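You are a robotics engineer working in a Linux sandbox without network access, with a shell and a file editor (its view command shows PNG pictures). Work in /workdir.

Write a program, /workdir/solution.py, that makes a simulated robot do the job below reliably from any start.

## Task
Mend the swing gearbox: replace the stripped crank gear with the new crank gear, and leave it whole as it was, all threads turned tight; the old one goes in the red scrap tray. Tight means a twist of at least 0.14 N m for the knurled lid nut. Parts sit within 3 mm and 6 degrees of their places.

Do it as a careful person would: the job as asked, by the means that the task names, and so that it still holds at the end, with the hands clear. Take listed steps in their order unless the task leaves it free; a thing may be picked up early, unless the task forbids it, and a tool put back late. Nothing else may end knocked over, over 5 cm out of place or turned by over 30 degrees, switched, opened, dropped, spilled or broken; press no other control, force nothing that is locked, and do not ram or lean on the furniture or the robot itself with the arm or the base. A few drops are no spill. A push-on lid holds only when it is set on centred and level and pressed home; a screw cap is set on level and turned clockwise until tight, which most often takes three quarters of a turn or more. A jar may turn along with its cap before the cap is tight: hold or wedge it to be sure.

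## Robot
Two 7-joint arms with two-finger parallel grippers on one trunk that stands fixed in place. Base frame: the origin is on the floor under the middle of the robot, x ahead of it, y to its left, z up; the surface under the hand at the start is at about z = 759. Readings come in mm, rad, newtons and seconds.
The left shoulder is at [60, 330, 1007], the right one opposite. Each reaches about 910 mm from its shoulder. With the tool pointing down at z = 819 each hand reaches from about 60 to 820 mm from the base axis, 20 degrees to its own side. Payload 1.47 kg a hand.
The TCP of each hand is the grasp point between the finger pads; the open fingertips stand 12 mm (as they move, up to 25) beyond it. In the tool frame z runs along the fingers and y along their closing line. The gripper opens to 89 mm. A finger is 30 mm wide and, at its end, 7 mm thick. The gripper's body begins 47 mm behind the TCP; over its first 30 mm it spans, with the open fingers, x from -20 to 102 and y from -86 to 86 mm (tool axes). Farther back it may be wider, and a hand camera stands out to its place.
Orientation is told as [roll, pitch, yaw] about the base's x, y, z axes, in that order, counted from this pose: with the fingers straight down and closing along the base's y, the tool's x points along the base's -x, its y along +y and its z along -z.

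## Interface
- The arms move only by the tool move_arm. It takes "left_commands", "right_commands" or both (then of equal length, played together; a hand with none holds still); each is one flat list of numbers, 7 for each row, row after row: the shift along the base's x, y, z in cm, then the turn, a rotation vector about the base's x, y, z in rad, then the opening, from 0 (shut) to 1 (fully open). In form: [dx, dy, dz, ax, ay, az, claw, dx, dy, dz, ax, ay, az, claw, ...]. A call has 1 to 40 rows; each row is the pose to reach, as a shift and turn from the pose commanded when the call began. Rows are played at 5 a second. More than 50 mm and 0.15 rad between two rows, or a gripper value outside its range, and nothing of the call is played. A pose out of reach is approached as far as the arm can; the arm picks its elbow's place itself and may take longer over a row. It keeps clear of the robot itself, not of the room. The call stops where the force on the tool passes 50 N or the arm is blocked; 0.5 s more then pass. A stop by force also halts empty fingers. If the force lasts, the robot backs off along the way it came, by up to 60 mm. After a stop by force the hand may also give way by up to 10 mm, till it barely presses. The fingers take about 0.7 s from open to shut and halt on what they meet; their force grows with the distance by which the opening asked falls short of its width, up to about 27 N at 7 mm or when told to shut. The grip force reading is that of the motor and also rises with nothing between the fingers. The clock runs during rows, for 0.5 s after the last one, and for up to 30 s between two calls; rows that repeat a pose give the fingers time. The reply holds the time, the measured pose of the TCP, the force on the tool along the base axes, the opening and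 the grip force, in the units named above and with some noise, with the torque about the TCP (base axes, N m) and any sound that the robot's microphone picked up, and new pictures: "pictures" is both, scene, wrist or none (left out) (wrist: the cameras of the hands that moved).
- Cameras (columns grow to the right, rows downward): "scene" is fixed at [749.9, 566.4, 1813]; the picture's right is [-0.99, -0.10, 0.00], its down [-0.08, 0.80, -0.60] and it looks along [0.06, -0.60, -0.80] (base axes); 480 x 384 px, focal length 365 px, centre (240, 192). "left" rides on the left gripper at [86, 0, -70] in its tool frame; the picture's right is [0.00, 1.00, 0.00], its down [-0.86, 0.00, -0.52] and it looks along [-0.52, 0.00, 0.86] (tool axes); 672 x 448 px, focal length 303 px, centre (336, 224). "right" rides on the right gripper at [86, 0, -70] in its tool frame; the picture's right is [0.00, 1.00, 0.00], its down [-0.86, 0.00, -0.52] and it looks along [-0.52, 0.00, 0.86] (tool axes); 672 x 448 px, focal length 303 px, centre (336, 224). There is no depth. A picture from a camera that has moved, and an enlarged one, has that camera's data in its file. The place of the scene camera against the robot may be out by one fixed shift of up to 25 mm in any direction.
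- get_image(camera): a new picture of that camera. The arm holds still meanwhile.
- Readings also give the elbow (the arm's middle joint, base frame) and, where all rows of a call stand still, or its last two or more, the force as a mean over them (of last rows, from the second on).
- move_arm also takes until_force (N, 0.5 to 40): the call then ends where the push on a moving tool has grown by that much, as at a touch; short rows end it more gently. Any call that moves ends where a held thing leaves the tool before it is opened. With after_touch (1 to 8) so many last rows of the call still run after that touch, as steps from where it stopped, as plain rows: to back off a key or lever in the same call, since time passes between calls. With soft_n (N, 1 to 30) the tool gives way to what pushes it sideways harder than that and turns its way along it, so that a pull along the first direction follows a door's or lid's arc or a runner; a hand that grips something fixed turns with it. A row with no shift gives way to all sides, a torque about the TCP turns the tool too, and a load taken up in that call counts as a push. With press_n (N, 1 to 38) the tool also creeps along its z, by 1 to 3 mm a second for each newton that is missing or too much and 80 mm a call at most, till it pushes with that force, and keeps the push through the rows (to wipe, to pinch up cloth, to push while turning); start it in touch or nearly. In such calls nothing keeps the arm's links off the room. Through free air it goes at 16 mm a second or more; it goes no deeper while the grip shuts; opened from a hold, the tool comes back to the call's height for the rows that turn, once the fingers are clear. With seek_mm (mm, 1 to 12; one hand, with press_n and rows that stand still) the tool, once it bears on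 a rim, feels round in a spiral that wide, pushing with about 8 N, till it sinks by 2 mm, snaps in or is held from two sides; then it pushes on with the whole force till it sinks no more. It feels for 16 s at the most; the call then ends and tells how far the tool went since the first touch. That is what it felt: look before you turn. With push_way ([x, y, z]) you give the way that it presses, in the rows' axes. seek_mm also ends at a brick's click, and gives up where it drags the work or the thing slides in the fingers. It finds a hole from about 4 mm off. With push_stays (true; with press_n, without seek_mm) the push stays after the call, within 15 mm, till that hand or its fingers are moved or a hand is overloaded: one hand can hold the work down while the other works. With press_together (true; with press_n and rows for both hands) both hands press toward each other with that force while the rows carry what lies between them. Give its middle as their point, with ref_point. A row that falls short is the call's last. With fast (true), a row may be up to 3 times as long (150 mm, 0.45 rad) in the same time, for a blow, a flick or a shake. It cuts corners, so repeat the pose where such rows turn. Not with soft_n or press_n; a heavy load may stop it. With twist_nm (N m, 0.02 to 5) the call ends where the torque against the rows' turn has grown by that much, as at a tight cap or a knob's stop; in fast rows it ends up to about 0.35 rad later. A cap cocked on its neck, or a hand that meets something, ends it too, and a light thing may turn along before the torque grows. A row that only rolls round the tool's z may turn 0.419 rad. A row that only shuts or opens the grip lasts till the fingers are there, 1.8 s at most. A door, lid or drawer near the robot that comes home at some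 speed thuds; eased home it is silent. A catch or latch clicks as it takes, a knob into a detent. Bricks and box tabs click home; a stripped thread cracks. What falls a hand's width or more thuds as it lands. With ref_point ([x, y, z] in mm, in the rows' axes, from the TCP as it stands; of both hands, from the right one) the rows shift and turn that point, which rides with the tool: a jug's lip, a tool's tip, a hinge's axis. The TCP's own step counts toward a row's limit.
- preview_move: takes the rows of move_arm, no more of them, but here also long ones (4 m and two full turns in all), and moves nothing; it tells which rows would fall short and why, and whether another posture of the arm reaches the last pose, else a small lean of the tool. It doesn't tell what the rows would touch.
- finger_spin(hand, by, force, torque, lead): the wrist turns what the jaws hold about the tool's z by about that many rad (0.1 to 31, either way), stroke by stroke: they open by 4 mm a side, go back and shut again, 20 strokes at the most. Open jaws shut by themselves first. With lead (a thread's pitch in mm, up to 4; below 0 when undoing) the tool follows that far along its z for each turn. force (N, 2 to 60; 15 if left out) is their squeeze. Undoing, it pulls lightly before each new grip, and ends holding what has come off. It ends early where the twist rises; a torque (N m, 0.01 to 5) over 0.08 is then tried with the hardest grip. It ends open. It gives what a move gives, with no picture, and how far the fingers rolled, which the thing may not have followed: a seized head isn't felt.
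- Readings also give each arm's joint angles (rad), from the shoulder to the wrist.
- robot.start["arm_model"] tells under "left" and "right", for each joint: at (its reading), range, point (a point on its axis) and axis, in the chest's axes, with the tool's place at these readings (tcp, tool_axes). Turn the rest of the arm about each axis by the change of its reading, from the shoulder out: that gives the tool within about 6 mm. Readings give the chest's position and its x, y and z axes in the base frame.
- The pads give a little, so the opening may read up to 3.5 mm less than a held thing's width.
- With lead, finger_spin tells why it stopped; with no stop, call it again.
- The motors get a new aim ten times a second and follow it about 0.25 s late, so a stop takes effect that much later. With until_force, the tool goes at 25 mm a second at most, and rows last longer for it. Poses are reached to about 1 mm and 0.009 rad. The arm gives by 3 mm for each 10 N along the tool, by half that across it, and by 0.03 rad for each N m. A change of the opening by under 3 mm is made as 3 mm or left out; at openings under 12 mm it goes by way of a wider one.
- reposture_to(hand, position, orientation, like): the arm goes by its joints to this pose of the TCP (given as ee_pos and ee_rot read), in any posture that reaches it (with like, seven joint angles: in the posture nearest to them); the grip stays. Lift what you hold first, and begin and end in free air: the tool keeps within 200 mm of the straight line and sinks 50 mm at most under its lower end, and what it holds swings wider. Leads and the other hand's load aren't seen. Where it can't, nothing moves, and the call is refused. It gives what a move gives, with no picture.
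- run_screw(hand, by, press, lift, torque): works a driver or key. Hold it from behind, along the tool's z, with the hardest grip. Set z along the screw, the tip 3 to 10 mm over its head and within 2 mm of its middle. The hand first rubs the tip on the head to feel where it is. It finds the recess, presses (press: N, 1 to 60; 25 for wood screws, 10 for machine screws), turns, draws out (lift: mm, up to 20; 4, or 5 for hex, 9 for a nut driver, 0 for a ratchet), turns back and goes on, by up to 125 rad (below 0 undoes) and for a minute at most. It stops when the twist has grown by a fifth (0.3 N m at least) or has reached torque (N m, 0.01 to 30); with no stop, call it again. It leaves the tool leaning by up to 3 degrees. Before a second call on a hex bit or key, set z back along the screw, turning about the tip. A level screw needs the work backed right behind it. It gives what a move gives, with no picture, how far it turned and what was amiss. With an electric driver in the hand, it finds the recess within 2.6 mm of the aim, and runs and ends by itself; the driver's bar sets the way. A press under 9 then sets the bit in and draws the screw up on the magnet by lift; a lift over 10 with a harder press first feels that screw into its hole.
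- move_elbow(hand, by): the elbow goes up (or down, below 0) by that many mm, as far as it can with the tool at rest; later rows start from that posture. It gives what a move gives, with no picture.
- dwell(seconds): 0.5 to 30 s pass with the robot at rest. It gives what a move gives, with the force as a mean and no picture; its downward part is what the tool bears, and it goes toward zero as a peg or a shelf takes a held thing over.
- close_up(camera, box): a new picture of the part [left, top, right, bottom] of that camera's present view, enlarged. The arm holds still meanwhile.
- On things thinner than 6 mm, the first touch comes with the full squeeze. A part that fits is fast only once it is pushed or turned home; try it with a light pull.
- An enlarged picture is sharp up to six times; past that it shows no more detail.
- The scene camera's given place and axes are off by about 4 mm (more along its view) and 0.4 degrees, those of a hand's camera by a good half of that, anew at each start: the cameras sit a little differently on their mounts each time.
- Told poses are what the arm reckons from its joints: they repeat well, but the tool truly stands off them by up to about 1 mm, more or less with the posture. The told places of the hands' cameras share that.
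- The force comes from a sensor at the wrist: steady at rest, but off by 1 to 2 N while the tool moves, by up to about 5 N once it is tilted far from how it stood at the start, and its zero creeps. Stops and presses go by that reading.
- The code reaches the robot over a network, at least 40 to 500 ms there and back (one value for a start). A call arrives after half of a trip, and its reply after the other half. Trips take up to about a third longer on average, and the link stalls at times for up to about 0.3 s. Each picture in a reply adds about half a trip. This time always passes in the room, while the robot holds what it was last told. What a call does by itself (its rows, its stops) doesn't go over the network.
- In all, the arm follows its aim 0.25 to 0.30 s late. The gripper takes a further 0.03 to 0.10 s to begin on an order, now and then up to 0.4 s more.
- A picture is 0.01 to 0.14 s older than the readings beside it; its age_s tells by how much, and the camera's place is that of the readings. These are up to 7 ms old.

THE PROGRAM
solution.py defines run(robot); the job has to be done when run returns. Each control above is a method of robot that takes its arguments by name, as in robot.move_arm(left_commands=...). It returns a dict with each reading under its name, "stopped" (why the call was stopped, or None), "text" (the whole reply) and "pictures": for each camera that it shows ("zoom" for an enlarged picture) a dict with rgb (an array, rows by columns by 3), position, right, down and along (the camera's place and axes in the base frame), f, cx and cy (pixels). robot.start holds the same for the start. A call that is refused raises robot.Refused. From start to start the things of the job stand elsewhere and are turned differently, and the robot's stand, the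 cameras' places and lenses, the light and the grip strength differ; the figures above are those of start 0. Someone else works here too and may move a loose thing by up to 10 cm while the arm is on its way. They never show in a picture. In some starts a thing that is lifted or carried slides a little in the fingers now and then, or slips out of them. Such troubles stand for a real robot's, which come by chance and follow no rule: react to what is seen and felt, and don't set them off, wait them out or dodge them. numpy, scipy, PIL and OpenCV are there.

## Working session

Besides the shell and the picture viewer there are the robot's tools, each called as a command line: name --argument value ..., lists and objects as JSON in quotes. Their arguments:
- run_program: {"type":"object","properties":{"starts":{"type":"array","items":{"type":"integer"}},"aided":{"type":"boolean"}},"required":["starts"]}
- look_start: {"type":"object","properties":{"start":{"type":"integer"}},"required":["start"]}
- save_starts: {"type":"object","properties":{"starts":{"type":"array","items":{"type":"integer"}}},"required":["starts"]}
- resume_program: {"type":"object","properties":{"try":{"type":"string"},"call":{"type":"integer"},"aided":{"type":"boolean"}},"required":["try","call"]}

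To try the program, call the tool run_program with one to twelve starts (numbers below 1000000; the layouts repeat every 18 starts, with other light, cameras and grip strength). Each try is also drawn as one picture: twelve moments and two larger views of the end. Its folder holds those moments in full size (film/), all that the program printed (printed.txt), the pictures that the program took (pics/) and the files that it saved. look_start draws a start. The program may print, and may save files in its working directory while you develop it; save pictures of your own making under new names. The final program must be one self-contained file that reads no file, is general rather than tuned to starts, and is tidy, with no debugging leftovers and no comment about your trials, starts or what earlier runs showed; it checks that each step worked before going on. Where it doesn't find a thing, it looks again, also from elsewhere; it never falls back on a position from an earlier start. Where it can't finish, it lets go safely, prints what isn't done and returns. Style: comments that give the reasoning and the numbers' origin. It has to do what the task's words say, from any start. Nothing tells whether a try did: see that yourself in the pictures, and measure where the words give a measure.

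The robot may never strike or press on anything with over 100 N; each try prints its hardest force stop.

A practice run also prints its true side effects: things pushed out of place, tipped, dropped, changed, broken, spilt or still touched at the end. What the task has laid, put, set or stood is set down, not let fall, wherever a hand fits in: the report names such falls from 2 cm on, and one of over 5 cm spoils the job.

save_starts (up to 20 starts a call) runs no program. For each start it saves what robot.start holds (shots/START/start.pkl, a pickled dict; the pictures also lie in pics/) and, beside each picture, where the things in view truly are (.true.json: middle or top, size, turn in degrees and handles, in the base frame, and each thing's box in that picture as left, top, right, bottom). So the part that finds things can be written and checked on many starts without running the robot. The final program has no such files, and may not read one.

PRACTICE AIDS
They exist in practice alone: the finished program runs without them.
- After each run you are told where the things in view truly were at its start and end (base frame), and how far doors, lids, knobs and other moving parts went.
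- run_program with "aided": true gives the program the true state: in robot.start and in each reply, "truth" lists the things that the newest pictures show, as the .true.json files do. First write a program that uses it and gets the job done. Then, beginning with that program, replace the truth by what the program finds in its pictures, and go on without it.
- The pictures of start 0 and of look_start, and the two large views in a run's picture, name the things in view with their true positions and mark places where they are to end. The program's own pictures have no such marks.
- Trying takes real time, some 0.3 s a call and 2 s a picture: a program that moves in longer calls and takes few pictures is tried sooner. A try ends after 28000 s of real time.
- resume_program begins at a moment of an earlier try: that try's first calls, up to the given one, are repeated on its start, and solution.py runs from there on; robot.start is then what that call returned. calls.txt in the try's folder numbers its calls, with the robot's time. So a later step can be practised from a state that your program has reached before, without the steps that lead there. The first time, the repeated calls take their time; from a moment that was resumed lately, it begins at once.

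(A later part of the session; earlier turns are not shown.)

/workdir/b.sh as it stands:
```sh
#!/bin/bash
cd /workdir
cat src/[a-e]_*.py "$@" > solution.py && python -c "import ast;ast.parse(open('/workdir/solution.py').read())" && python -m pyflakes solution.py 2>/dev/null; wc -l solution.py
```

```bash
cd /workdir && sed -n 1,370p src/e_job.py
```

```text
# ---------------------------------------------------------------------------------------------
# Ways to hold a part
# ---------------------------------------------------------------------------------------------

def plain_grip(part, spin):
    """The tool's pose in the part's frame for the grip from above in which the part is fitted."""
    return Pose(UP * part.grip_height, hand_axes(spin))


def grips_on(part, point, closing, width):
    """All tool poses (in the part's frame) that put the pads on a hold without fouling the rest
    of the part, their width, and a cost for being shallow, thin or off centre."""
    spins = around(16)[:8] if isinstance(part.shape, Round) and closing is Y else [0]
    square = turn(swing(Y, closing)) @ DOWN
    spin, slant, flip, aside, depth = grid(spins, around(48), [0, PI],
                                           [0, -6, 6, -11, 11], [14, 9, 5, 3]).T
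    axes = turn(UP, spin) @ turn(closing, slant) @ square @ turn(UP, flip)
    grips = Pose(point, axes) * Pose(np.stack([-aside, 0 * aside, depth - fingertip(width)], 1))
    x, y, z = np.moveaxis(grips.inverse()(part.shape.points[::3]), -1, 0)
    fouled = z < -35  # the gripper's body begins at z = -47
    for corner in finger_blocks(width + 16)[:, 1] + 2:
        fouled |= (np.abs(x) < corner[0]) & (np.abs(y) < corner[1]) & (z < corner[2]) \
            & (np.abs(y) > width / 2 + 2)
    clear = ~fouled.any(1)
    cost = (aside / 13) ** 2 + (2.6 / depth) ** 2 + .3 * (width < 6)
    return grips[clear], width, cost[clear]


@functools.lru_cache(None)
def firm_grips(part):
    return [grips_on(part, *hold) for hold in part.holds]


def loose_grips(part, pose):
    """Grips across a part in any level direction. It settles between the pads as it likes, but
    they get it out of a corner where the firm ones don't fit in."""
    middle = part.shape.middle
    for closing in turn(UP, around(24)[:12] + .01) @ X @ pose.R:
        extent = (part.shape.points - middle) @ closing
        if np.ptp(extent) < OPEN - 16:
            point = middle + closing * (extent.max() + extent.min()) / 2
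            yield grips_on(part, point, closing, np.ptp(extent))


def toppled(part, ups):
    """If a part is let go with one of these directions pointing up, the one that ends up so."""
    arms = part.shape.points - part.shape.points.mean(0)
    for _ in range(400):  # a degree at a time, it falls away from its lowest point
        lowest = arms[(ups @ arms.T).argmin(1)]
        ups = unit(ups + .0175 * unit(lowest - ups * (lowest * ups).sum(1)[:, None]))
    return ups


@functools.lru_cache(None)
def rests(part):
    """Directions in a part's frame that may point up when it is let go, and a cost for how far
    from upright it then ends, even if it was tilted 6 degrees more, and how far it has to fall."""
    spins, tilts = grid(around(16), np.radians([0, 8, 16, *range(30, 181, 15)])).T
    ups, steeper = (turn(UP, spins) @ turn(Y, tilts + more) @ UP for more in (0, .1))
    ends = toppled(part, steeper)
    return ups, 3 * np.arccos(ends[:, 2]) + 1.5 * length(swing(ups, ends))


def best_rests(part, grips, jaws):
    """For each grip, the best of these ways to set the part down before the hand meets the bench:
    the direction that is then up, and a cost, which is infinite if there is none."""
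    ups, costs = rests(part)
    floor = (part.shape.points @ ups.T).min(0)
    lowest = np.array([(grip(hand_points(*jaws)) @ ups.T).min(0) for grip in grips])
    lean = np.arccos(np.clip(-grips.axis @ ups.T, -1, 1))
    costs = np.where((lowest < floor + 1.5) | (lean > LEAN), np.inf, costs + lean ** 2 / 2)
    return ups[costs.argmin(1)], costs.min(1)


# ---------------------------------------------------------------------------------------------
# The job
# ---------------------------------------------------------------------------------------------

BENCH_GUESS = np.array([550., 0., 759.])  # the middle of the robot's reach, at the told height
SEEN = .95  # a thing scores 1.2 to 1.8 where it is (see judge), and far less where it isn't
GLIMPSED = .55  # and from 0.7 on where fingers or the gearbox hide or shade some of it
SPARE = 12  # room under hand and load on their way
APPROACH = 45  # the last stretch to a grip runs straight along the fingers, and begins with a look
TIGHT = .18  # N m on the nut: the 0.14 asked, and 0.04 for the error of the wrist's reading
PITCH = .8  # of its M5 thread

# Wide looks: a point on the bench (gearbox frame) and a turn of the hand. The first round covers
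# the work place, the others see behind the gearbox and farther out.
LOOKS = [[(-175, 0, 0), (-50, 0, 0), (75, 0, 0)],
         [(120, 40, PI), (-80, -40, PI)],
         [(-40, -120, PI / 2), (-40, 160, -PI / 2), (-230, 0, -PI / 2), (140, -80, PI / 2)]]


class Job:
    def __init__(self, robot):
        self.robot = robot
        self.arms = [Arm(robot, 'left'), Arm(robot, 'right')]
        self.main = self.arm = None  # the arm that does the job, and the one now at work
        self.frame = self.bench = None
        self.spin = 0  # the main hand's yaw at the gearbox, in the gearbox frame
        self.spare = SPARE
        self.tried = []  # tool poses of the grips since a part was last picked up properly
        self.dead_ends = []  # and those at which one could not be set down
        self.home = {}  # each part's pose in the gearbox, as measured before it is taken off

    def steps(self):
        return [('find the gearbox, the tray and the new gear', self.survey),
                ('pull the knob off', lambda: self.take_off(KNOB)),
                ('unscrew the lid nut', lambda: self.take_off(NUT)),
                ('lift the lid off', lambda: self.take_off(LID)),
                ('lift the worm wheel out', lambda: self.take_off(WHEEL)),
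                ('put the stripped gear into the scrap tray', self.scrap),
                ('fit the new crank gear', lambda: self.put_on(NEW_GEAR)),
                ('fit the worm wheel', lambda: self.put_on(WHEEL)),
                ('fit the lid', lambda: self.put_on(LID)),
                ('screw the lid nut tight', lambda: self.put_on(NUT)),
                ('push the knob home', lambda: self.put_on(KNOB))]

    def persist(self, task, step):
        """Does a step. After a setback it sets aside what it holds and begins the step anew."""
        for _ in range(7):
            try:
                if self.arm and self.arm.held:
                    self.set_aside()
                return step()
            except Setback as setback:
                print(f'{task}: {setback}; trying again')
        raise Stuck('it went wrong too often')

    # Getting about

    def travel(self, goal, opening=None):
        """Goes to a pose like a string drawn taut over all that is in the way. Low is safe: from
        higher up, a part that slips out rolls farther."""
        arm = self.arm
        if self.bench is None:  # the hands are then still far above everything
            return arm.move(arm.drawn_in(goal), opening=opening)
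        arm.unwind()
        points = arm.body(arm.opening if opening is None else opening)
        # At 22 mm plus the spare it also clears a part that someone has moved to where none is known.
        heights = np.maximum(self.bench.obstacles(tall=30), 22)
        path = [arm.tool] + arm.route([goal], step=5, angle=.05)[:-1]
        lifts = [max(self.spare - self.bench.gap(heights, pose(points)), 0) for pose in path]
        corners = [arm.drawn_in(path[i] + lifts[i] * UP) for i in upper_hull(lifts)]
        if lifts[0] > 0:
            arm.move(corners[0])
        arm.move(*corners[1:], *([goal] if lifts[-1] > 0 else []), opening=opening)

    def viewpoint(self, point, distance, yaw, opening):
        """A clear pose from which the tool points at a place: from above, or leant if it is far."""
        arm = self.arm
        bearing = arm.bearing(point)
        yaw = bearing + PI + np.clip(wrap(yaw - bearing - PI), -TWIST, TWIST)
        for lean in np.arange(0, .9, .1):
            axes = hand_axes(yaw, turn(UP, bearing) @ -Y * lean)
            pose = Pose(point - distance * axes[:, 2], axes)
            if self.bench:
                gap = self.bench.gap(self.bench.obstacles(tall=30), pose(arm.body(opening)))
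                pose = pose + UP * max(0, self.spare + 3 - gap)
            if arm.stretch(pose) < STRETCH:
                break
        return arm.drawn_in(pose)

    def withdraw(self, arm):
        """Takes a hand back beside the trunk, where it is out of the other's way and view."""
        self.arm = arm
        place = arm.shoulder + [190, 90 * arm.sign, 90]
        twist = np.clip(arm.roll, -2, 2)
        self.travel(Pose(place, hand_axes(arm.bearing(place) + PI + twist)), OPEN)

    def use(self, arm):
        if arm is not self.arm:
            self.withdraw(self.arm)
            self.arm = arm
            if arm.white is None:
                self.look_around(LOOKS[0])

    # Finding things

    def look_around(self, looks):
        """Wide views from 290 mm up. The first ones of a camera also serve to calibrate it."""
        arm, shots = self.arm, []
        for x, y, spin in looks:
            yaw = self.frame.heading + self.spin + spin
            self.travel(self.viewpoint(self.frame([x, y, 0]), 290, yaw, OPEN), OPEN)
            shots.append(arm.snapshot())
        if arm.white is None:
            arm.white = bench_colour(shots[0][0]['rgb'])
            arm.shift = camera_shift([picture for picture, _, _ in shots], shots[0][1])
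        views = [arm.view(*shot) for shot in shots]
        if self.bench:
            self.bench.learn(views)
        return views

    def look_closely(self, point, distance, zoom):
        """Three views of a place. The camera rides beside the tool, so turning the hand moves it;
        it then sweeps a circle of 102 mm, which has to keep off the furniture."""
        views, aim = [], point
        if self.bench:
            roomy = self.bench.cells[~self.bench.within(self.bench.tall, 120)]
            aim = np.append(roomy[np.argmin(length(roomy - point)), :2], point[2])
        for twist in np.array([2.1, 0, -2.1]) * np.copysign(1, self.arm.roll):
            yaw = self.arm.bearing(aim) + PI + twist
            self.travel(self.viewpoint(aim, distance, yaw, OPEN), OPEN)
            views.append(self.arm.close_up(point, zoom))
        return views

    def inspect(self, part, pose, reach, spread, least=GLIMPSED):
        """Fits a part near a pose in one new close view. None if it isn't there like that."""
        view = self.arm.close_up(pose(part.shape.middle), 1.8 if part is LID else 3.3)
        spread = np.array(spread) * [1, 1, 1, 1, 1, part is LID]
        found = fit(part, [view], [pose], reach, spread)[0]
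        return found if judge(part, found, [view]) > least else None

    def first_sight(self):
        """The gearbox's rough pose, and the views that show it. If the first pictures don't, the
        hands spread out and turn, so that their fingers hide other parts of the bench."""
        pictures = dict(self.robot.start['pictures'])
        for attempt in range(3):
            views = [View(pictures[arm.side], bench_colour(pictures[arm.side]['rgb']),
                          arm.tool, arm.opening) for arm in self.arms]
            scene = View(pictures['scene'], bench_colour(pictures['scene']['rgb']))
            floors = BENCH_GUESS[2] + np.arange(-75, 76, 25)
            frame, score = find_gearbox(views + [scene], BENCH_GUESS, 700, floors, 12)
            if score > .25:
                return frame, views
            for arm in self.arms:
                place = arm.shoulder + [400, (150 * attempt - 130) * arm.sign, 130]
                arm.move(Pose(place, hand_axes(arm.bearing(place) + arm.sign * (1 - attempt * 2.))))
                pictures[arm.side] = arm.snapshot()[0]
            pictures['scene'] = self.robot.get_image(camera='scene')['pictures']['scene']
        raise Stuck('the gearbox is nowhere to be seen')

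    def choose_arm(self, views):
        """The arm that must reach the gearbox from above and has the least stretch to the rest.
        Its camera best points away from the motor."""
        loose = [blobs(thing, views, self.frame.p, 260, self.frame.p[2], 1)[0] * [1, 1, 0]
                 + UP * self.frame.p[2] for thing in (NEW_GEAR, TRAY)]

        def cost(choice):
            arm, spin = choice
            at_seats = Pose(self.frame([KNOB.seat, NUT.seat]) + 30 * UP,
                            hand_axes(self.frame.heading + spin))
            stretch = max(arm.stretch(at_seats).max(), arm.stretch(Pose(loose, DOWN)).max())
            return stretch + 1000 * (not arm.reaches(at_seats).all()) + 40 * spin
        self.main, self.spin = min(((arm, spin) for arm in self.arms for spin in (0, PI)), key=cost)

    def set_frame(self, knob, nut):
        """The feet of knob and nut sit on the long shaft and the stud, and so give the frame."""
        seen, drawn = knob - nut, KNOB.seat - NUT.seat
        axes = turn(UP, np.arctan2(seen[1], seen[0]) - np.arctan2(drawn[1], drawn[0]))
        self.frame = Pose((knob + nut) / 2 - axes @ (KNOB.seat + NUT.seat) / 2, axes)

    def foot_of(self, part, views, rise):
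        """Where a part on top of the gearbox stands. rise is how far the height may be off."""
        pose, = fit(part, views, [Pose(self.frame(part.seat))], [12, 12, rise],
                    [3, 3, rise / 7, 0, 0, 0])
        if judge(part, pose, views) < GLIMPSED:
            raise Setback(f'the {part.name} does not show on the gearbox')
        return pose.p

    def measure_gearbox(self, views):
        """With the height known, each view places knob and nut by itself. What is left of the
        camera's error, 1 to 2 mm, turns with the hand and so can be told from their true places."""
        feet = np.array([[self.foot_of(part, [view], 0) for part in (KNOB, NUT)] for view in views])
        axes = np.array([view.tool.R[:, :2] for view in views])
        means = feet.mean(1)
        error = np.linalg.lstsq(np.vstack(axes - axes.mean(0)), np.ravel(means - means.mean(0)))[0]
        self.arm.shift = self.arm.shift - [*error, 0]
        self.set_frame(*(feet.mean(0) - axes.mean(0) @ error))

    def touch_bench(self):
        """The bench's height: pictures tell it to 2 mm, a touch with the shut fingers to 0.5."""
        arm, bench = self.arm, self.bench
        spots = bench.cells[::5, ::5][bench.room(0, None)[::5, ::5] > 35]
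        spots = spots[np.argsort(length(spots - self.frame.p))]
        tools = Pose(spots + UP * fingertip(0), hand_axes(self.frame.heading + self.spin))
        heights = bench.obstacles()
        for tool in tools[arm.reaches(tools)]:
            if bench.gap(heights, tool(hand_points(0))) > -1:
                self.travel(tool + 15 * UP, 0)
                if 1 < arm.feel(tool + -8 * UP) < 15:
                    return arm.tool.p[2] - fingertip(0)
                break
        return bench.level

    def survey(self):
        self.bench = None
        self.frame, first_views = self.first_sight()
        self.choose_arm(first_views)
        self.withdraw(next(arm for arm in self.arms if arm is not self.main))
        self.arm = self.main
        wide = self.look_around(LOOKS[0])
        floors = self.frame.p[2] + np.arange(-40, 41, 8)
        self.frame, _ = find_gearbox(wide, self.frame.p, 40, floors, 5)
        close = self.look_closely(self.frame([-8, 0, 85]), 70, 2)
        self.set_frame(*(self.foot_of(part, close, 20) for part in (KNOB, NUT)))
        self.map_bench(wide)
        self.frame = self.frame + UP * (self.touch_bench() - self.bench.level)
        self.measure_gearbox(close)
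        self.map_bench(wide)
        self.find_tray(wide)
        self.find(NEW_GEAR, wide)

    def map_bench(self, views):
        self.bench = Bench(self.frame, views)
        for part in (KNOB, NUT, LID, WHEEL, OLD_GEAR):
            self.bench.where[part] = self.frame * Pose(part.seat)

    def sightings(self, thing, views=None):
        """Yields places where the thing may be, each with the wide views so far, looking farther
        as they run out. Those near the hand, which has just missed or lost it, come first."""
        bench, hand, tried = self.bench, self.arm.tool.p, []
        for looks in LOOKS:
            if not (views and looks is LOOKS[0]):
                views = (views or []) + self.look_around(looks)
            for place in blobs(thing, views, self.frame.p, 330, bench.level, 3, bench.bias(thing, hand)):
                if all(length(place - other) > thing.bulk for other in tried):
                    tried.append(place)
                    yield place, views

    def fit_tray(self, views, place, yaws):
        foot = [place[0], place[1], self.bench.level]
        guesses = [Pose(foot, turn(UP, yaw)) for yaw in yaws]
        poses = fit(TRAY, views, guesses, [30, 30, 0], [8, 8, 0, 0, 0, .15], keep=2)
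        score, pose = max(((judge(TRAY, pose, views), pose) for pose in poses), key=lambda x: x[0])
        self.bench.where.pop(TRAY, None)
        if score > .8:
            self.bench.note(TRAY, pose)
        return TRAY in self.bench.where

    def tray_in_place(self):
        """Whether a new picture shows the tray about where it was."""
        pose = self.bench.where[TRAY]
        return self.fit_tray([self.arm.view(*self.arm.snapshot())], pose.p, [pose.heading])

    def find_tray(self, views=None):
        for place, views in self.sightings(TRAY, views):
            if self.fit_tray(views, place, around(36)[:18]):
                return
        raise Stuck('the scrap tray is nowhere to be seen')

    def find(self, part, views=None):
        """Searches for a part, wherever and whichever way up it lies. A poor match is only taken
        once all other places have been tried."""
        bench, best, best_score = self.bench, None, GLIMPSED
        self.spare = SPARE + 1.5 * part.bulk  # until it is found, it may lie on top of anything
        for place, _ in self.sightings(part, views):
            close = self.look_closely(place, *((160, 1.5) if part is LID else (80, 3)))
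            place, = blobs(part, close, place, 2 * part.bulk, bench.level, 1, bench.bias(part, place))
            pose, score = recognise(part, close, place, bench.doubt(part))
            if score > best_score:
                best, best_score = pose, score
            if score > SEEN:
                break
        if best is None:
            raise Stuck(f'the {part.name} is nowhere to be seen')
        self.spare = SPARE
        bench.note(part, bench.rest(part, best))

    def locate(self, part):
        if part not in self.bench.where:
            self.find(part)
        return self.bench.where[part]

    # Planning

    def on_pin(self, part, pose):
        """Beside its pin, even the slim end of the nut would stand 8.5 mm off."""
        offset = self.frame.local(pose.p) - part.seat
```

```bash
cd /workdir && sed -n 371,710p src/e_job.py; cat dev/hook.py
```

```text
        return length(offset[:2]) < 6 and -4 < offset[2] < part.pin - part.seat[2] + 1 and pose.tilt < .1

    def clear_grips(self, part, tools, jaws, margin):
        """At which of these tool poses the hand can come, shut, open and go without touching anything."""
        heights, clear = self.bench.obstacles(part, margin), np.ones(len(tools.p), bool)
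        for back in np.linspace(0, APPROACH, 4):
            points = hand_points(jaws.opening) if back else hand_points(*jaws)
            clear[clear] = self.bench.gap(heights, (tools[clear] * Pose(-back * UP))(points)) > 1
        return clear

    def failures(self, tools):
        """How often a grip like each of these has been in vain, so that another is tried next."""
        counts = np.zeros(len(tools.p))
        for tool in self.tried:
            counts += (length(tools.p - tool.p) < 10) & (tools.angle_to(tool) < .5)
        return counts

    def plain_way(self, part):
        """The plain grip in which the main arm can take the part as it stands, or None."""
        arm, pose = self.main, self.locate(part)
        if self.on_pin(part, pose):
            return plain_grip(part, self.spin)
        if not pose.upright:
            return None
        grips = plain_grip(part, self.spin + (around(24) if part is not LID else np.zeros(1)))
        grips = grips[arm.reaches(pose * grips) & (self.failures(pose * grips) < 2)]
        turning = arm.twist(pose * grips) - arm.twist(self.frame * plain_grip(part, self.spin))
        costs = np.abs(turning) + 6 * self.failures(pose * grips)
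        for margin in (10, 4):
            clear = self.clear_grips(part, pose * grips, part.jaws, margin)
            if clear.any():
                return grips[clear][np.argmin(costs[clear])]
        return None

    def slanted_ways(self, part, choices):
        """Ways to take a part as it lies and set it down more upright or nearer, best first."""
        pose, ways = self.locate(part), []
        for arm, (grips, width, costs) in itertools.product(self.arms, choices):
            failures = self.failures(pose * grips)
            costs = costs + .6 * (arm is not self.main) + 3 * failures
            left = arm.reaches(pose * grips) & (failures < 2)
            # In a tight corner the fingers come with less room to spare, at a cost.
            for spare, margin, extra in ((16, 6, 0), (12, 2, .4), (8, 0, 1)):
                grips, costs, jaws = grips[left], costs[left], Jaws(width + spare, width)
                clear = self.clear_grips(part, pose * grips, jaws, margin)
                if clear.any():
                    ups, cost = best_rests(part, grips[clear], jaws)
                    cost += costs[clear] + extra + (PI - (pose * grips[clear]).tilt) ** 2 / 2
                    ways += [(cost[i], arm, grips[clear][i], jaws, ups[i])
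                             for i in peaks(grips[clear].R.reshape(-1, 9), -cost, .25, 12)]
                left = ~clear
        return [way[1:] for way in sorted(ways, key=lambda way: way[0])[:60]]

    def resting_place(self, arm, part, grip, jaws, up, origin, floor=0):
        """The best pose in which to let go of a part, with its direction `up` pointing up: on the
        bench or, with floor, in the tray. origin is the tool's pose from which it is carried."""
        bench, shape = self.bench, part.shape
        room, pitch = bench.room(floor, part), 2 if floor else 6
        spots = bench.cells[::pitch, ::pitch][room[::pitch, ::pitch] > part.bulk]
        spots = spots[length(spots - self.frame.p) < 330]
        tilted = Pose([0, 0, 0], turn(swing(up, UP)))
        lowest = shape.points[np.argmin(shape.points @ up)]
        foot = -tilted(shape.middle) * [1, 1, 0] + UP * (floor - lowest @ up)
        poses = Pose(spots[:, None], turn(UP, self.frame.heading + around(24))) * (tilted + foot)
        poses = poses[arm.reaches(poses * grip)]
        tools = poses * grip
        # It needs room as it is let go, and also once it has toppled over its lowest point.
        end, = toppled(part, up[None])
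        fallen = Pose([0, 0, 0]).about(lowest, turn(swing(end, up)))
        sample = shape.points[::len(shape.points) // 60]
        free = room[bench.index(poses(np.vstack([sample, fallen(sample)])))].min(1)
        # A short, low carry with little turning, to a roomy place that is well within reach, and
        # away from the bench's edges: a round part that slips out on the way rolls on by 150 mm.
        way = origin.p + np.linspace(0, 1, 8)[:, None, None] * (tools.p - origin.p)
        under_way = bench.obstacles(part, part.bulk, 30)[bench.index(way)].mean(0)
        to_edge = bench.distance(bench.beyond)[bench.index(poses.p)]
        cost = (length(tools.p - origin.p) * (1 + under_way / 40)
                + 15 * np.abs(arm.twist(tools) - arm.twist(origin))
                + 30 * tools.angle_to(origin) * (PI - tools.tilt)  # leant, it turns with the whole arm
                + 200 * sum(tools.angle_to(tool) < .3 for tool in self.dead_ends)
                + 6 * np.maximum(35 - free, 0) + np.maximum(arm.stretch(tools) - 570, 0)
                + 1.5 * np.maximum(150 - to_edge, 0) + 6 * np.maximum(60 - to_edge, 0))
        grips = [(tools, jaws)]
        if not floor:
            next_grip = Pose(poses.p + UP * part.grip_height, poses.R @ hand_axes(self.spin))
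            handy = self.main.stretch(Pose(next_grip.p + 60 * UP, DOWN)) < STRETCH - 5
            if end[2] < .95:  # the grip that stands it up will have the camera beyond its top
                camera = bench.index(poses(fallen(85 * UP)))
                cost += 6 * np.maximum(70 - bench.distance(bench.housing > 30)[camera], 0)
            elif part is LID and up[2] > .95:  # there is only one grip to fit it with
                handy = self.main.reaches(next_grip)
                grips.append((next_grip, part.jaws))
            cost += 1000 * ~handy
        ranking = np.argsort(cost)
        for batch in np.array_split(ranking[free[ranking] > 6][:1500], 10):
            for hands, jaws in grips:
                batch = batch[self.clear_grips(part, hands[batch], jaws, 6)]
            if len(batch):
                return poses[batch[0]]
        return None

    # Handling

    def take(self, part, grip, jaws):
        """Looks at the part once more from close by, grips it and lifts it free."""
        arm, bench, (opening, width) = self.arm, self.bench, jaws
        pose = bench.where[part]
        self.tried.append(pose * grip)
        self.travel(pose * grip * Pose(-APPROACH * UP), opening)
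        loose = 0 if pose.upright else .06
        pose = self.inspect(part, pose, [8, 8, 0], [2, 2, 15 * loose, loose, loose, .05])
        del bench.where[part]
        if pose is None:
            raise Setback(f'the {part.name} is not where it was')
        pinned = self.on_pin(part, pose)
        if pinned and part not in self.home:
            self.home[part] = pose
        tool = pose * grip
        arm.move(tool * Pose(-30 * UP))
        arm.align(tool * Pose(-30 * UP))
        if arm.feel(tool, force=5) > 4:
            arm.move(arm.tool * Pose(-30 * UP))
            raise Setback(f'the fingers met something on their way to the {part.name}')
        if part is NUT and pinned:
            arm.spin(by=-30, lead=-PITCH, force=60)
            if 'come off' not in arm.stopped:
                arm.set_jaws(opening)
                raise Setback('the nut has not come off its thread')
            pose = pose + UP * (arm.tool.p[2] - tool.p[2])
        arm.set_jaws(0)
        if abs(arm.opening - width) > max(4, .3 * width):
            arm.set_jaws(opening)
            arm.move(arm.tool * Pose(-30 * UP))
            raise Setback(f'the fingers did not close on the {part.name}')
        load = arm.tool.inverse() * pose
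        arm.load = load + Y * (grip.inverse().p - load.p)  # the fingers centre it
        arm.held, arm.jaws = part, jaws
        rise, pull = self.frame.p[2] + part.pin + 6 - pose.p[2] if pinned else 10, 12
        if part is KNOB and pinned:  # a push fit holds with up to 30 N, and the arm gives under that
            rise, pull = rise + 15, 35
        if arm.feel(arm.tool + UP * rise, pull) > 4:
            self.let_go(part, None)
            raise Setback(f'the {part.name} is caught')

    def let_go(self, part, pose):
        """Opens and backs away. pose is where the part stays, or None if that has to be seen."""
        arm = self.arm
        arm.held = None
        arm.set_jaws(arm.jaws.opening)
        if pose is not None:
            self.bench.where[part] = pose
        arm.move(arm.tool * Pose(-APPROACH * UP))

    def set_down(self, pose):
        """Lowers the held part until it is felt to rest, and only then lets go."""
        arm, part = self.arm, self.arm.held
        tool = pose * arm.load.inverse()
        self.dead_ends.append(tool)
        self.travel(tool + 25 * UP)
        if arm.feel(tool + -10 * UP) > 10 + 12:  # more than it could have slid in the fingers
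            self.bench.block(pose.p)
            raise Setback(f'something is in the way under the {part.name}')
        self.dead_ends.pop()
        # From under 10 degrees even the slim knob and nut fall onto their feet.
        self.let_go(part, self.bench.rest(part, Pose(pose.p, turn(swing(pose.axis, UP)) @ pose.R))
                    if pose.tilt < .17 else None)

    def set_aside(self):
        """Sets the held part down on a free place of the bench, or else on whatever is under it."""
        arm, part = self.arm, self.arm.held
        grip = arm.load.inverse()
        ups, _ = best_rests(part, grip[None], arm.jaws)
        pose = self.resting_place(arm, part, grip, arm.jaws, ups[0], arm.tool)
        if pose is not None and len(self.dead_ends) < 4:
            return self.set_down(pose)
        self.dead_ends = []
        arm.feel(arm.tool + UP * (self.bench.level - arm.tool.p[2]))
        self.let_go(part, None)

    def shift(self, part):
        """Takes a part that has fallen over or is out of the main arm's plain reach, in whatever
        grip and hand will do, and sets it down as upright and handy as that grip allows."""
        lying = self.locate(part)
        for choices in (firm_grips(part), loose_grips(part, lying)):
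            for arm, grip, jaws, up in self.slanted_ways(part, choices):
                start = lying * grip
                pose = self.resting_place(arm, part, grip, jaws, up, start)
                if pose is None:
                    continue
                self.use(arm)
                end = pose * grip
                if arm.can_follow([start * Pose(-APPROACH * UP), start, start + 60 * UP, end + 60 * UP, end]):
                    self.take(part, grip, jaws)
                    return self.set_down(pose)
        del self.bench.where[part]
        raise Setback(f'there is no way to take hold of the {part.name}')

    def make_ready(self, part, on_bench=False):
        """Sees to it that the part stands where the main arm can take it; returns that grip."""
        for _ in range(4):  # one shift turns a part by about 90 degrees
            grip = self.plain_way(part)
            if grip is not None and not (on_bench and self.locate(part).p[2] > self.bench.level + 2):
                return grip
            self.shift(part)
        raise Setback(f'the {part.name} will not stand up')

    def pick_up(self, part):
        grip = self.make_ready(part)
        self.use(self.main)
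        self.take(part, grip, part.jaws)
        self.tried, self.dead_ends = [], []

    def insert(self, part, home):
        """Slips the held part onto its pin, down to its seat or to where it has to be driven."""
        arm = self.arm
        axes = home.R @ hand_axes(self.spin)
        seat = home.p[2]
        tip = seat + part.pin - part.seat[2]

        def tool_at(height):
            return Pose([*home.p[:2], height] - axes @ arm.load.p, axes)

        def foot():
            return (arm.tool * arm.load).p[2]

        def check_grip():
            """A part slides in the fingers along its own axis, if at all."""
            pose = self.inspect(part, arm.tool * arm.load, [0, 0, 8], [.4, .4, 3, .03, .03, 0])
            if pose is None or pose.tilt > .09:
                raise Setback(f'the {part.name} does not sit straight in the fingers')
            arm.load = arm.tool.inverse() * pose

        self.travel(tool_at(max(tip, self.frame.p[2] + PINS[-1][2]) + 14))
        check_grip()
        arm.feel(tool_at(tip + 4))
        arm.align(tool_at(foot()))
        # A gear on the teeth of the other is 6 mm too high. The nut's thread begins 3.5 mm over its
        # seat and the knob's snap 2 mm, and on the tips of their pins they are at least 9 mm high.
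        enough = seat + (6 if part in (NUT, KNOB) else 3)
        arm.feel(tool_at(seat - 3))
        if foot() > enough:
            arm.press(6, seek_mm=3)
            arm.feel(arm.tool + UP * (seat - 3 - foot()))
        if foot() > enough:
            check_grip()
        if foot() > enough:
            arm.feel(arm.tool + UP * (tip + 6 - foot()), force=16)
            raise Setback(f'the {part.name} does not go down on its pin')

    def tighten(self):
        """Returns whether the nut ran down its four turns of thread and then took the torque."""
        arm = self.arm
        arm.held = None  # the jaws let go of it between the strokes
        rolled = arm.spin(by=30, lead=PITCH, force=30, torque=TIGHT)
        if 'rose to the torque' not in arm.stopped:
            return False
        # A little more for safety, as far as the pads hold: they slip at 0.2 to 0.4 N m.
        arm.spin(calls=1, by=6, force=60, torque=1.4 * TIGHT)
        return rolled > 15

    def push_knob(self):
        """Returns whether the knob snapped home. Push fits take up to 30 N."""
        for force in (15, 25, 35):
            if not self.arm.snapped:
                self.arm.press(force, seek_mm=3)
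        return self.arm.snapped

    # The steps

    def take_off(self, part):
        if self.on_pin(part, self.locate(part)):
            self.pick_up(part)
            self.set_aside()
        self.make_ready(part, on_bench=True)

    def scrap(self):
        arm, bench = self.main, self.bench
        if TRAY not in bench.where:
            self.find_tray()
        self.pick_up(OLD_GEAR)
        yaw = yaw_and_lean(arm.tool)[0]
        self.travel(self.viewpoint(bench.where[TRAY].p, 80, yaw, arm.opening))
        if not self.tray_in_place():
            raise Setback('the tray is not where it was')
        # To reach a far tray the hand leans, and the gear comes down on its rim first.
        for lean in (0, .2, -.2, .4, -.4, .6, -.6):
            grip = arm.load.inverse()
            up = turn(grip.R[:, 1], lean) @ UP
            pose = self.resting_place(arm, OLD_GEAR, grip, arm.jaws, up, arm.tool, TRAY_FLOOR)
            if pose is not None:
                break
        else:
            raise Setback('the tray is out of reach')
        self.set_down(pose)
        place = self.locate(OLD_GEAR)(OLD_GEAR.shape.middle)
        self.travel(self.viewpoint(place, 130, yaw_and_lean(self.arm.tool)[0], OPEN), OPEN)
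        if self.inspect(OLD_GEAR, bench.where[OLD_GEAR], [8, 8, 0], [2, 2, 0, 0, 0, 0], SEEN) is None:
            self.find(OLD_GEAR)
        if not self.tray_in_place():
            self.find_tray()
        offset = bench.where[TRAY].local(bench.where[OLD_GEAR](OLD_GEAR.shape.middle))
        if (np.abs(offset) > [42, 32, 28]).any():
            raise Setback('the stripped gear does not lie in the tray')

    def put_on(self, part):
        arm = self.main
        home = self.home.get(OLD_GEAR if part is NEW_GEAR else part) or self.frame * Pose(part.seat)
        self.pick_up(part)
        arm.snapped = False
        self.insert(part, home)
        fast = self.tighten() if part is NUT else self.push_knob() if part is KNOB else True
        self.let_go(part, home)
        self.travel(home * plain_grip(part, self.spin) + APPROACH * UP, part.jaws.opening)
        pose = self.inspect(part, home, [0, 0, 8], [.5, .5, 3, .04, .04, .03], SEEN)
        if pose is None or length(pose.p - home.p) > 3.5 or pose.tilt > .07:
            del self.bench.where[part]
            raise Setback(f'the {part.name} does not sit right')
        if not fast:
            raise Setback(f'the {part.name} is not fast')

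    def finish(self):
        """Leaves the hands empty and clear, whatever has happened."""
        try:
            if self.arm:
                self.persist('take the hand clear', lambda: self.withdraw(self.arm))
        except (Stuck, self.robot.Refused) as trouble:
            print(f'The hand is not clear: {trouble}.')


def run(robot):
    job = Job(robot)
    steps = job.steps()
    try:
        while steps:
            job.persist(*steps[0])
            steps.pop(0)
        print('The gearbox is mended.')
    except (Stuck, robot.Refused) as trouble:
        print(f'Giving up: {trouble}. Not done: ' + '; '.join(task for task, _ in steps) + '.')
    job.finish()


# ======================= DEV HOOK =======================
import pickle as _pickle, time as _time, traceback as _tb
np.set_printoptions(suppress=True,precision=2,linewidth=220)
_DEPTH=[0]; _PICS=[]; _TR={}; _CALLS=[0]; _CLOCK=[0]; _STAT=[]
_NAMES={'knob':'swing knob','lid nut':'knurled lid nut','lid':'gearbox lid','worm wheel':'worm wheel','stripped crank gear':'stripped crank gear','new crank gear':'new crank gear','scrap tray':'red scrap tray'}
def _log(*a):
    with open('log.txt','a') as f: print(' '*_DEPTH[0]+' '.join(map(str,a)),file=f)
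def _fmt(x):
    if isinstance(x,Thing): return x.name
    if isinstance(x,Arm): return x.side
    if isinstance(x,Pose):
        if x.p.ndim>1: return 'poses'
        if x.R[2,2]<-.3:
            y,l=yaw_and_lean(x); return f'<{x.p.round(1)} yaw {np.degrees(y):.0f} lean {np.degrees(length(l)):.0f}>'
        return f'<{x.p.round(1)} hd {np.degrees(x.heading):.0f} tilt {np.degrees(x.tilt):.1f}>'
    if isinstance(x,View): return 'v'
    if isinstance(x,(list,tuple)): return '['+','.join(_fmt(y) for y in x[:6])+']'
    if isinstance(x,(float,np.floating)): return f'{x:.2f}'
    if callable(x): return 'f'
    return str(x)[:60]
class _Proxy:
    def __init__(s,r): s._r=r; s.start=r.start; s.Refused=r.Refused; _TR.update({o['name']:o for o in r.start.get('truth') or []})
    def __getattr__(s,n):
        f=getattr(s._r,n)
        def g(**k):
            r=f(**k); _CALLS[0]+=1; _CLOCK[0]=r.get('clock',_CLOCK[0])
            _TR.update({o['name']:o for o in r.get('truth') or []})
            side=k.get('hand') or ('left' if 'left_commands' in k else 'right' if 'right_commands' in k else None)
            for c,p in (r.get('pictures') or {}).items():
                q=dict(p); q['png']=cv2.imencode('.jpg',q.pop('rgb')[:,:,::-1],[1,95])[1]
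                a=[a for a in _JOB[0].arms if a.side==k.get('camera')]
                _PICS.append(dict(tag=str(_CALLS[0]),pic=q,tool=a and (a[0].tool.p,a[0].tool.R),width=a and a[0].opening,truth=r.get('truth'),side=k.get('camera')))
                _log(f'#{_CALLS[0]} pic {len(_PICS)-1}')
            if side and n!='preview_move':
                extra=[x[:170] for x in r['text'].split('\n') if x and not x.startswith(('left_','right_','chest','clock','left joints','right joints'))]
                o={a:b for a,b in k.items() if 'commands' not in a and a!='hand'}
                rows=len(k.get(side+'_commands',[]))//7
                _log(f'#{_CALLS[0]} t{r["clock"]} {side[0]} {rows}r',_fmt(Pose(r[side+'_ee_pos'],Rotation.from_euler('xyz',r[side+'_ee_rot']).as_matrix()@DOWN)),'F',np.array(r[side+'_ft_force']),'w',r[side+'_width'],'j',np.array(r[side+'_joint angles'][4:]),'e',round(r[side+'_elbow'][2]-1007),o or '',extra or '')
            elif n=='preview_move': _log(f'#{_CALLS[0]} preview',r['text'][:150].replace('\n',' '))
            return r
        return g
_JOB=[None]
def _wrap(cls,n):
    f=getattr(cls,n)
    def g(s,*a,**k):
        _log('>',n,*map(_fmt,a),k or ''); _DEPTH[0]+=1; t=_time.process_time()
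        try: r=f(s,*a,**k)
        except Exception as e:
            _DEPTH[0]-=1; _log('!',n,repr(e)); raise
        _DEPTH[0]-=1
        t=_time.process_time()-t
        if r is not None or t>3: _log('<',n,_fmt(r),f'{t:.1f}s',_err(a[0],r) if n=='inspect' and r is not None else '')
        return r
    setattr(cls,n,g)
def _err(part,pose):
    o=_TR.get(_NAMES[part.name])
    return '' if o is None else f'ERR {pose(part.shape.middle)-np.array(o["centre"])}'
for _n in 'survey first_sight measure_gearbox set_frame touch_bench find_tray fit_tray find inspect plain_way resting_place take let_go set_down set_aside shift insert tighten push_knob take_off scrap put_on withdraw'.split():
    if hasattr(Job,_n): _wrap(Job,_n)
_judge=judge
def judge(thing,pose,views):
    s=_judge(thing,pose,views)
    import sys
    who=sys._getframe(1).f_code.co_name
    if who not in ('merit','<listcomp>'): _log('judge',who,thing.name,f'{s:.2f}',_fmt(pose),_err(thing,pose))
    return s
_recognise=recognise
def recognise(thing,views,middle,doubt):
    p,s=_recognise(thing,views,middle,doubt); _log('recognise',thing.name,middle,f'{s:.2f}',_fmt(p),_err(thing,p)); return p,s
_init=Job.__init__
def _i(s,robot): _JOB[0]=s; _init(s,robot)
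Job.__init__=_i
_run=run
def run(robot):
    try: _run(_Proxy(robot))
    except Exception:
        _log(_tb.format_exc()); print(_tb.format_exc()[-600:])
    finally:
        j=_JOB[0]
        _pickle.dump(_PICS,open('pics.pkl','wb'))
        _pickle.dump(dict(cal={a.side:(a.white,a.shift) for a in j.arms},frame=j.frame and (j.frame.p,j.frame.R)),open('state.pkl','wb'))
        print('calls',_CALLS[0],'clock',_CLOCK[0],'cpu',round(_time.process_time()))
```

```bash
cd /workdir && ./b.sh dev/hook.py
```

```text
1800 solution.py
```

run_program --starts '[60,61,55]' --aided true

```text
start 60: the program ran to its end; ended at 619 s after 196 calls; force stops 0; side effects: none; picture: runs/054_start60/film.png
truly, at the start (base frame, mm): new crank gear middle [515.0, 15.0, 772.0], turned -98.0 degrees; gearbox lid middle [610.0, -42.0, 823.0], turned -90.0 degrees; knurled lid nut middle [610.0, -5.0, 841.0], turned -90.0 degrees; swing knob middle [608.0, -63.0, 847.0], turned -90.0 degrees; swing scrap top [604.0, 146.0, 763.0], turned -51.0 degrees; red scrap tray middle [604.0, 146.0, 771.0], turned -51.0 degrees
truly, at the end (base frame, mm): new crank gear middle [608.0, -36.0, 812.0], turned -93.0 degrees; worm wheel middle [608.0, -63.0, 812.0], turned -91.0 degrees; gearbox lid middle [610.0, -43.0, 823.0], turned -90.0 degrees; knurled lid nut middle [610.0, -5.0, 841.0], turned -116.0 degrees; swing knob middle [608.0, -63.0, 847.0], turned -61.0 degrees; stripped crank gear middle [604.0, 148.0, 776.0], turned -90.0 degrees; swing scrap top [604.0, 146.0, 763.0], turned -51.0 degrees
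truly, parts that move: press ram slides from 0 (shut) to 44 (open) mm: -0 at the start, -0 to -0 on the way, -0 at the end
The gearbox is mended.
calls 196 clock 619.1 cpu 32

start 61: the program ran to its end; ended at 655 s after 199 calls; force stops 0; side effects: none; picture: runs/054_start61/film.png
truly, at the start (base frame, mm): new crank gear middle [633.0, 100.0, 772.0], turned 24.0 degrees; gearbox lid middle [560.0, -92.0, 823.0], turned -90.0 degrees; knurled lid nut middle [560.0, -55.0, 841.0], turned -90.0 degrees; swing knob middle [558.0, -113.0, 847.0], turned -90.0 degrees; swing scrap top [501.0, 36.0, 763.0], turned -87.0 degrees; red scrap tray middle [501.0, 36.0, 771.0], turned -87.0 degrees
truly, at the end (base frame, mm): new crank gear middle [558.0, -86.0, 812.0], turned 8.0 degrees; worm wheel middle [558.0, -113.0, 812.0], turned -90.0 degrees; gearbox lid middle [561.0, -92.0, 823.0], turned -90.0 degrees; knurled lid nut middle [560.0, -55.0, 841.0], turned -107.0 degrees; swing knob middle [558.0, -113.0, 847.0], turned 104.0 degrees; stripped crank gear middle [502.0, 41.0, 776.0], turned -90.0 degrees; swing scrap top [501.0, 36.0, 763.0], turned -87.0 degrees
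truly, parts that move: press ram slides from 0 (shut) to 44 (open) mm: -0 at the start, -0 to -0 on the way, -0 at the end
The gearbox is mended.
calls 199 clock 655.1 cpu 32

start 55: the program ran to its end; ended at 603 s after 200 calls; force stops 0; side effects: none; picture: runs/054_start55/film.png
truly, at the start (base frame, mm): new crank gear middle [674.0, 15.0, 772.0], turned -141.0 degrees; gearbox lid middle [610.0, -142.0, 823.0], turned -90.0 degrees; knurled lid nut middle [610.0, -105.0, 841.0], turned -90.0 degrees; swing knob middle [608.0, -163.0, 847.0], turned -90.0 degrees; swing scrap top [511.0, -113.0, 763.0], turned -101.0 degrees; red scrap tray middle [511.0, -113.0, 771.0], turned -101.0 degrees
truly, at the end (base frame, mm): new crank gear middle [608.0, -136.0, 812.0], turned -156.0 degrees; gearbox lid middle [611.0, -142.0, 823.0], turned -90.0 degrees; knurled lid nut middle [610.0, -105.0, 841.0], turned 19.0 degrees; swing knob middle [608.0, -163.0, 847.0], turned -90.0 degrees; stripped crank gear middle [516.0, -108.0, 776.0], turned -75.0 degrees; swing scrap top [511.0, -113.0, 763.0], turned -101.0 degrees
truly, parts that move: press ram slides from 0 (shut) to 44 (open) mm: -0 at the start, -0 to -0 on the way, -0 at the end; press lever turns from 0 (shut) to 115 (open) degrees: -0 at the start, -0 to -0 on the way, -0 at the end
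The gearbox is mended.
calls 200 clock 603.5 cpu 33
```

```bash
cd /workdir && for s in 60 61 55; do echo == $s; grep -A4 "> tighten" runs/054_start$s/log.txt | cut -c1-520; done
```

```text
== 60
 > tighten 
  #166 t487.1 l 0r <[610.3  -5.3 864.3] yaw -30 lean 1> F [-0.4 -0.6  0.6] w 32.4 j [-0.52  1.17 -2.86] e 173 {'by': 30, 'lead': 0.8, 'force': 30, 'torque': 0.18} ['fingers rolled: 20.944', 'strokes: 7']
  #167 t520.8 l 0r <[610.3  -5.7 863.8] yaw 127 lean 0> F [-0.3 -0.2  0.6] w 32.4 j [-0.14  1.09 -0.3 ] e 191 {'by': 30, 'lead': 0.8, 'force': 30, 'torque': 0.18} ['fingers rolled: 4.503', 'strokes: 4', 'stopped: the twist at the wrist rose to the torque asked for']
  #168 t570.5 l 0r <[609.7  -5.5 863.7] yaw 149 lean 1> F [-0.2 -0.6  0.4] w 32.4 j [-0.09  1.08  0.06] e 193 {'by': 6, 'force': 60, 'torque': 0.252} ['fingers rolled: 5.777', 'strokes: 6', 'stopped: the twist at the wrist rose to the torque asked for']
 < tighten True 0.1s 
== 61
 > tighten 
  #169 t539.3 l 0r <[560.4 -55.  863.7] yaw -41 lean 1> F [ 0.2  0.2 -0.4] w 32.7 j [-0.55  1.14 -2.89] e 182 {'by': 30, 'lead': 0.8, 'force': 30, 'torque': 0.18} ['fingers rolled: 21.118', 'strokes: 7']
  #170 t574.1 l 0r <[560.1 -55.  862.8] yaw 114 lean 1> F [ 0.3  0.6 -0.7] w 33.7 j [-0.19  1.06 -0.39] e 201 {'by': 30, 'lead': 0.8, 'force': 30, 'torque': 0.18} ['fingers rolled: 4.416', 'strokes: 4', 'stopped: the twist at the wrist rose to the torque asked for']
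  #171 t587.6 l 0r <[560.2 -55.  862.7] yaw 102 lean 0> F [ 0.5  0.2 -0.1] w 32.7 j [-0.21  1.07 -0.58] e 200 {'by': 6, 'force': 60, 'torque': 0.252} ['fingers rolled: 0.017', 'strokes: 2', 'stopped: the twist at the wrist rose to the torque asked for']
 < tighten True 0.0s 
== 55
 > tighten 
  #175 t514.0 r 0r <[ 608.7 -104.2  861. ] yaw 20 lean 1> F [ 0.1 -0.6 -0.3] w 33.5 j [0.25 1.01 3.02] e 223 {'by': 30, 'lead': 0.8, 'force': 30, 'torque': 0.18} ['fingers rolled: 20.071', 'strokes: 7']
  #176 t548.7 r 0r <[ 609.2 -104.2  859.4] yaw 110 lean 0> F [-0.1 -0.6 -0.1] w 33.1 j [0.08 0.98 1.56] e 227 {'by': 30, 'lead': 0.8, 'force': 30, 'torque': 0.18} ['fingers rolled: 5.393', 'strokes: 4', 'stopped: the twist at the wrist rose to the torque asked for']
  #177 t561.5 r 0r <[ 609.3 -104.5  859.2] yaw 103 lean 0> F [-0.2 -0.6  0.3] w 32.4 j [0.09 0.98 1.67] e 227 {'by': 6, 'force': 60, 'torque': 0.252} ['fingers rolled: 0.017', 'strokes: 2', 'stopped: the twist at the wrist rose to the torque asked for']
 < tighten True 0.0s 
```

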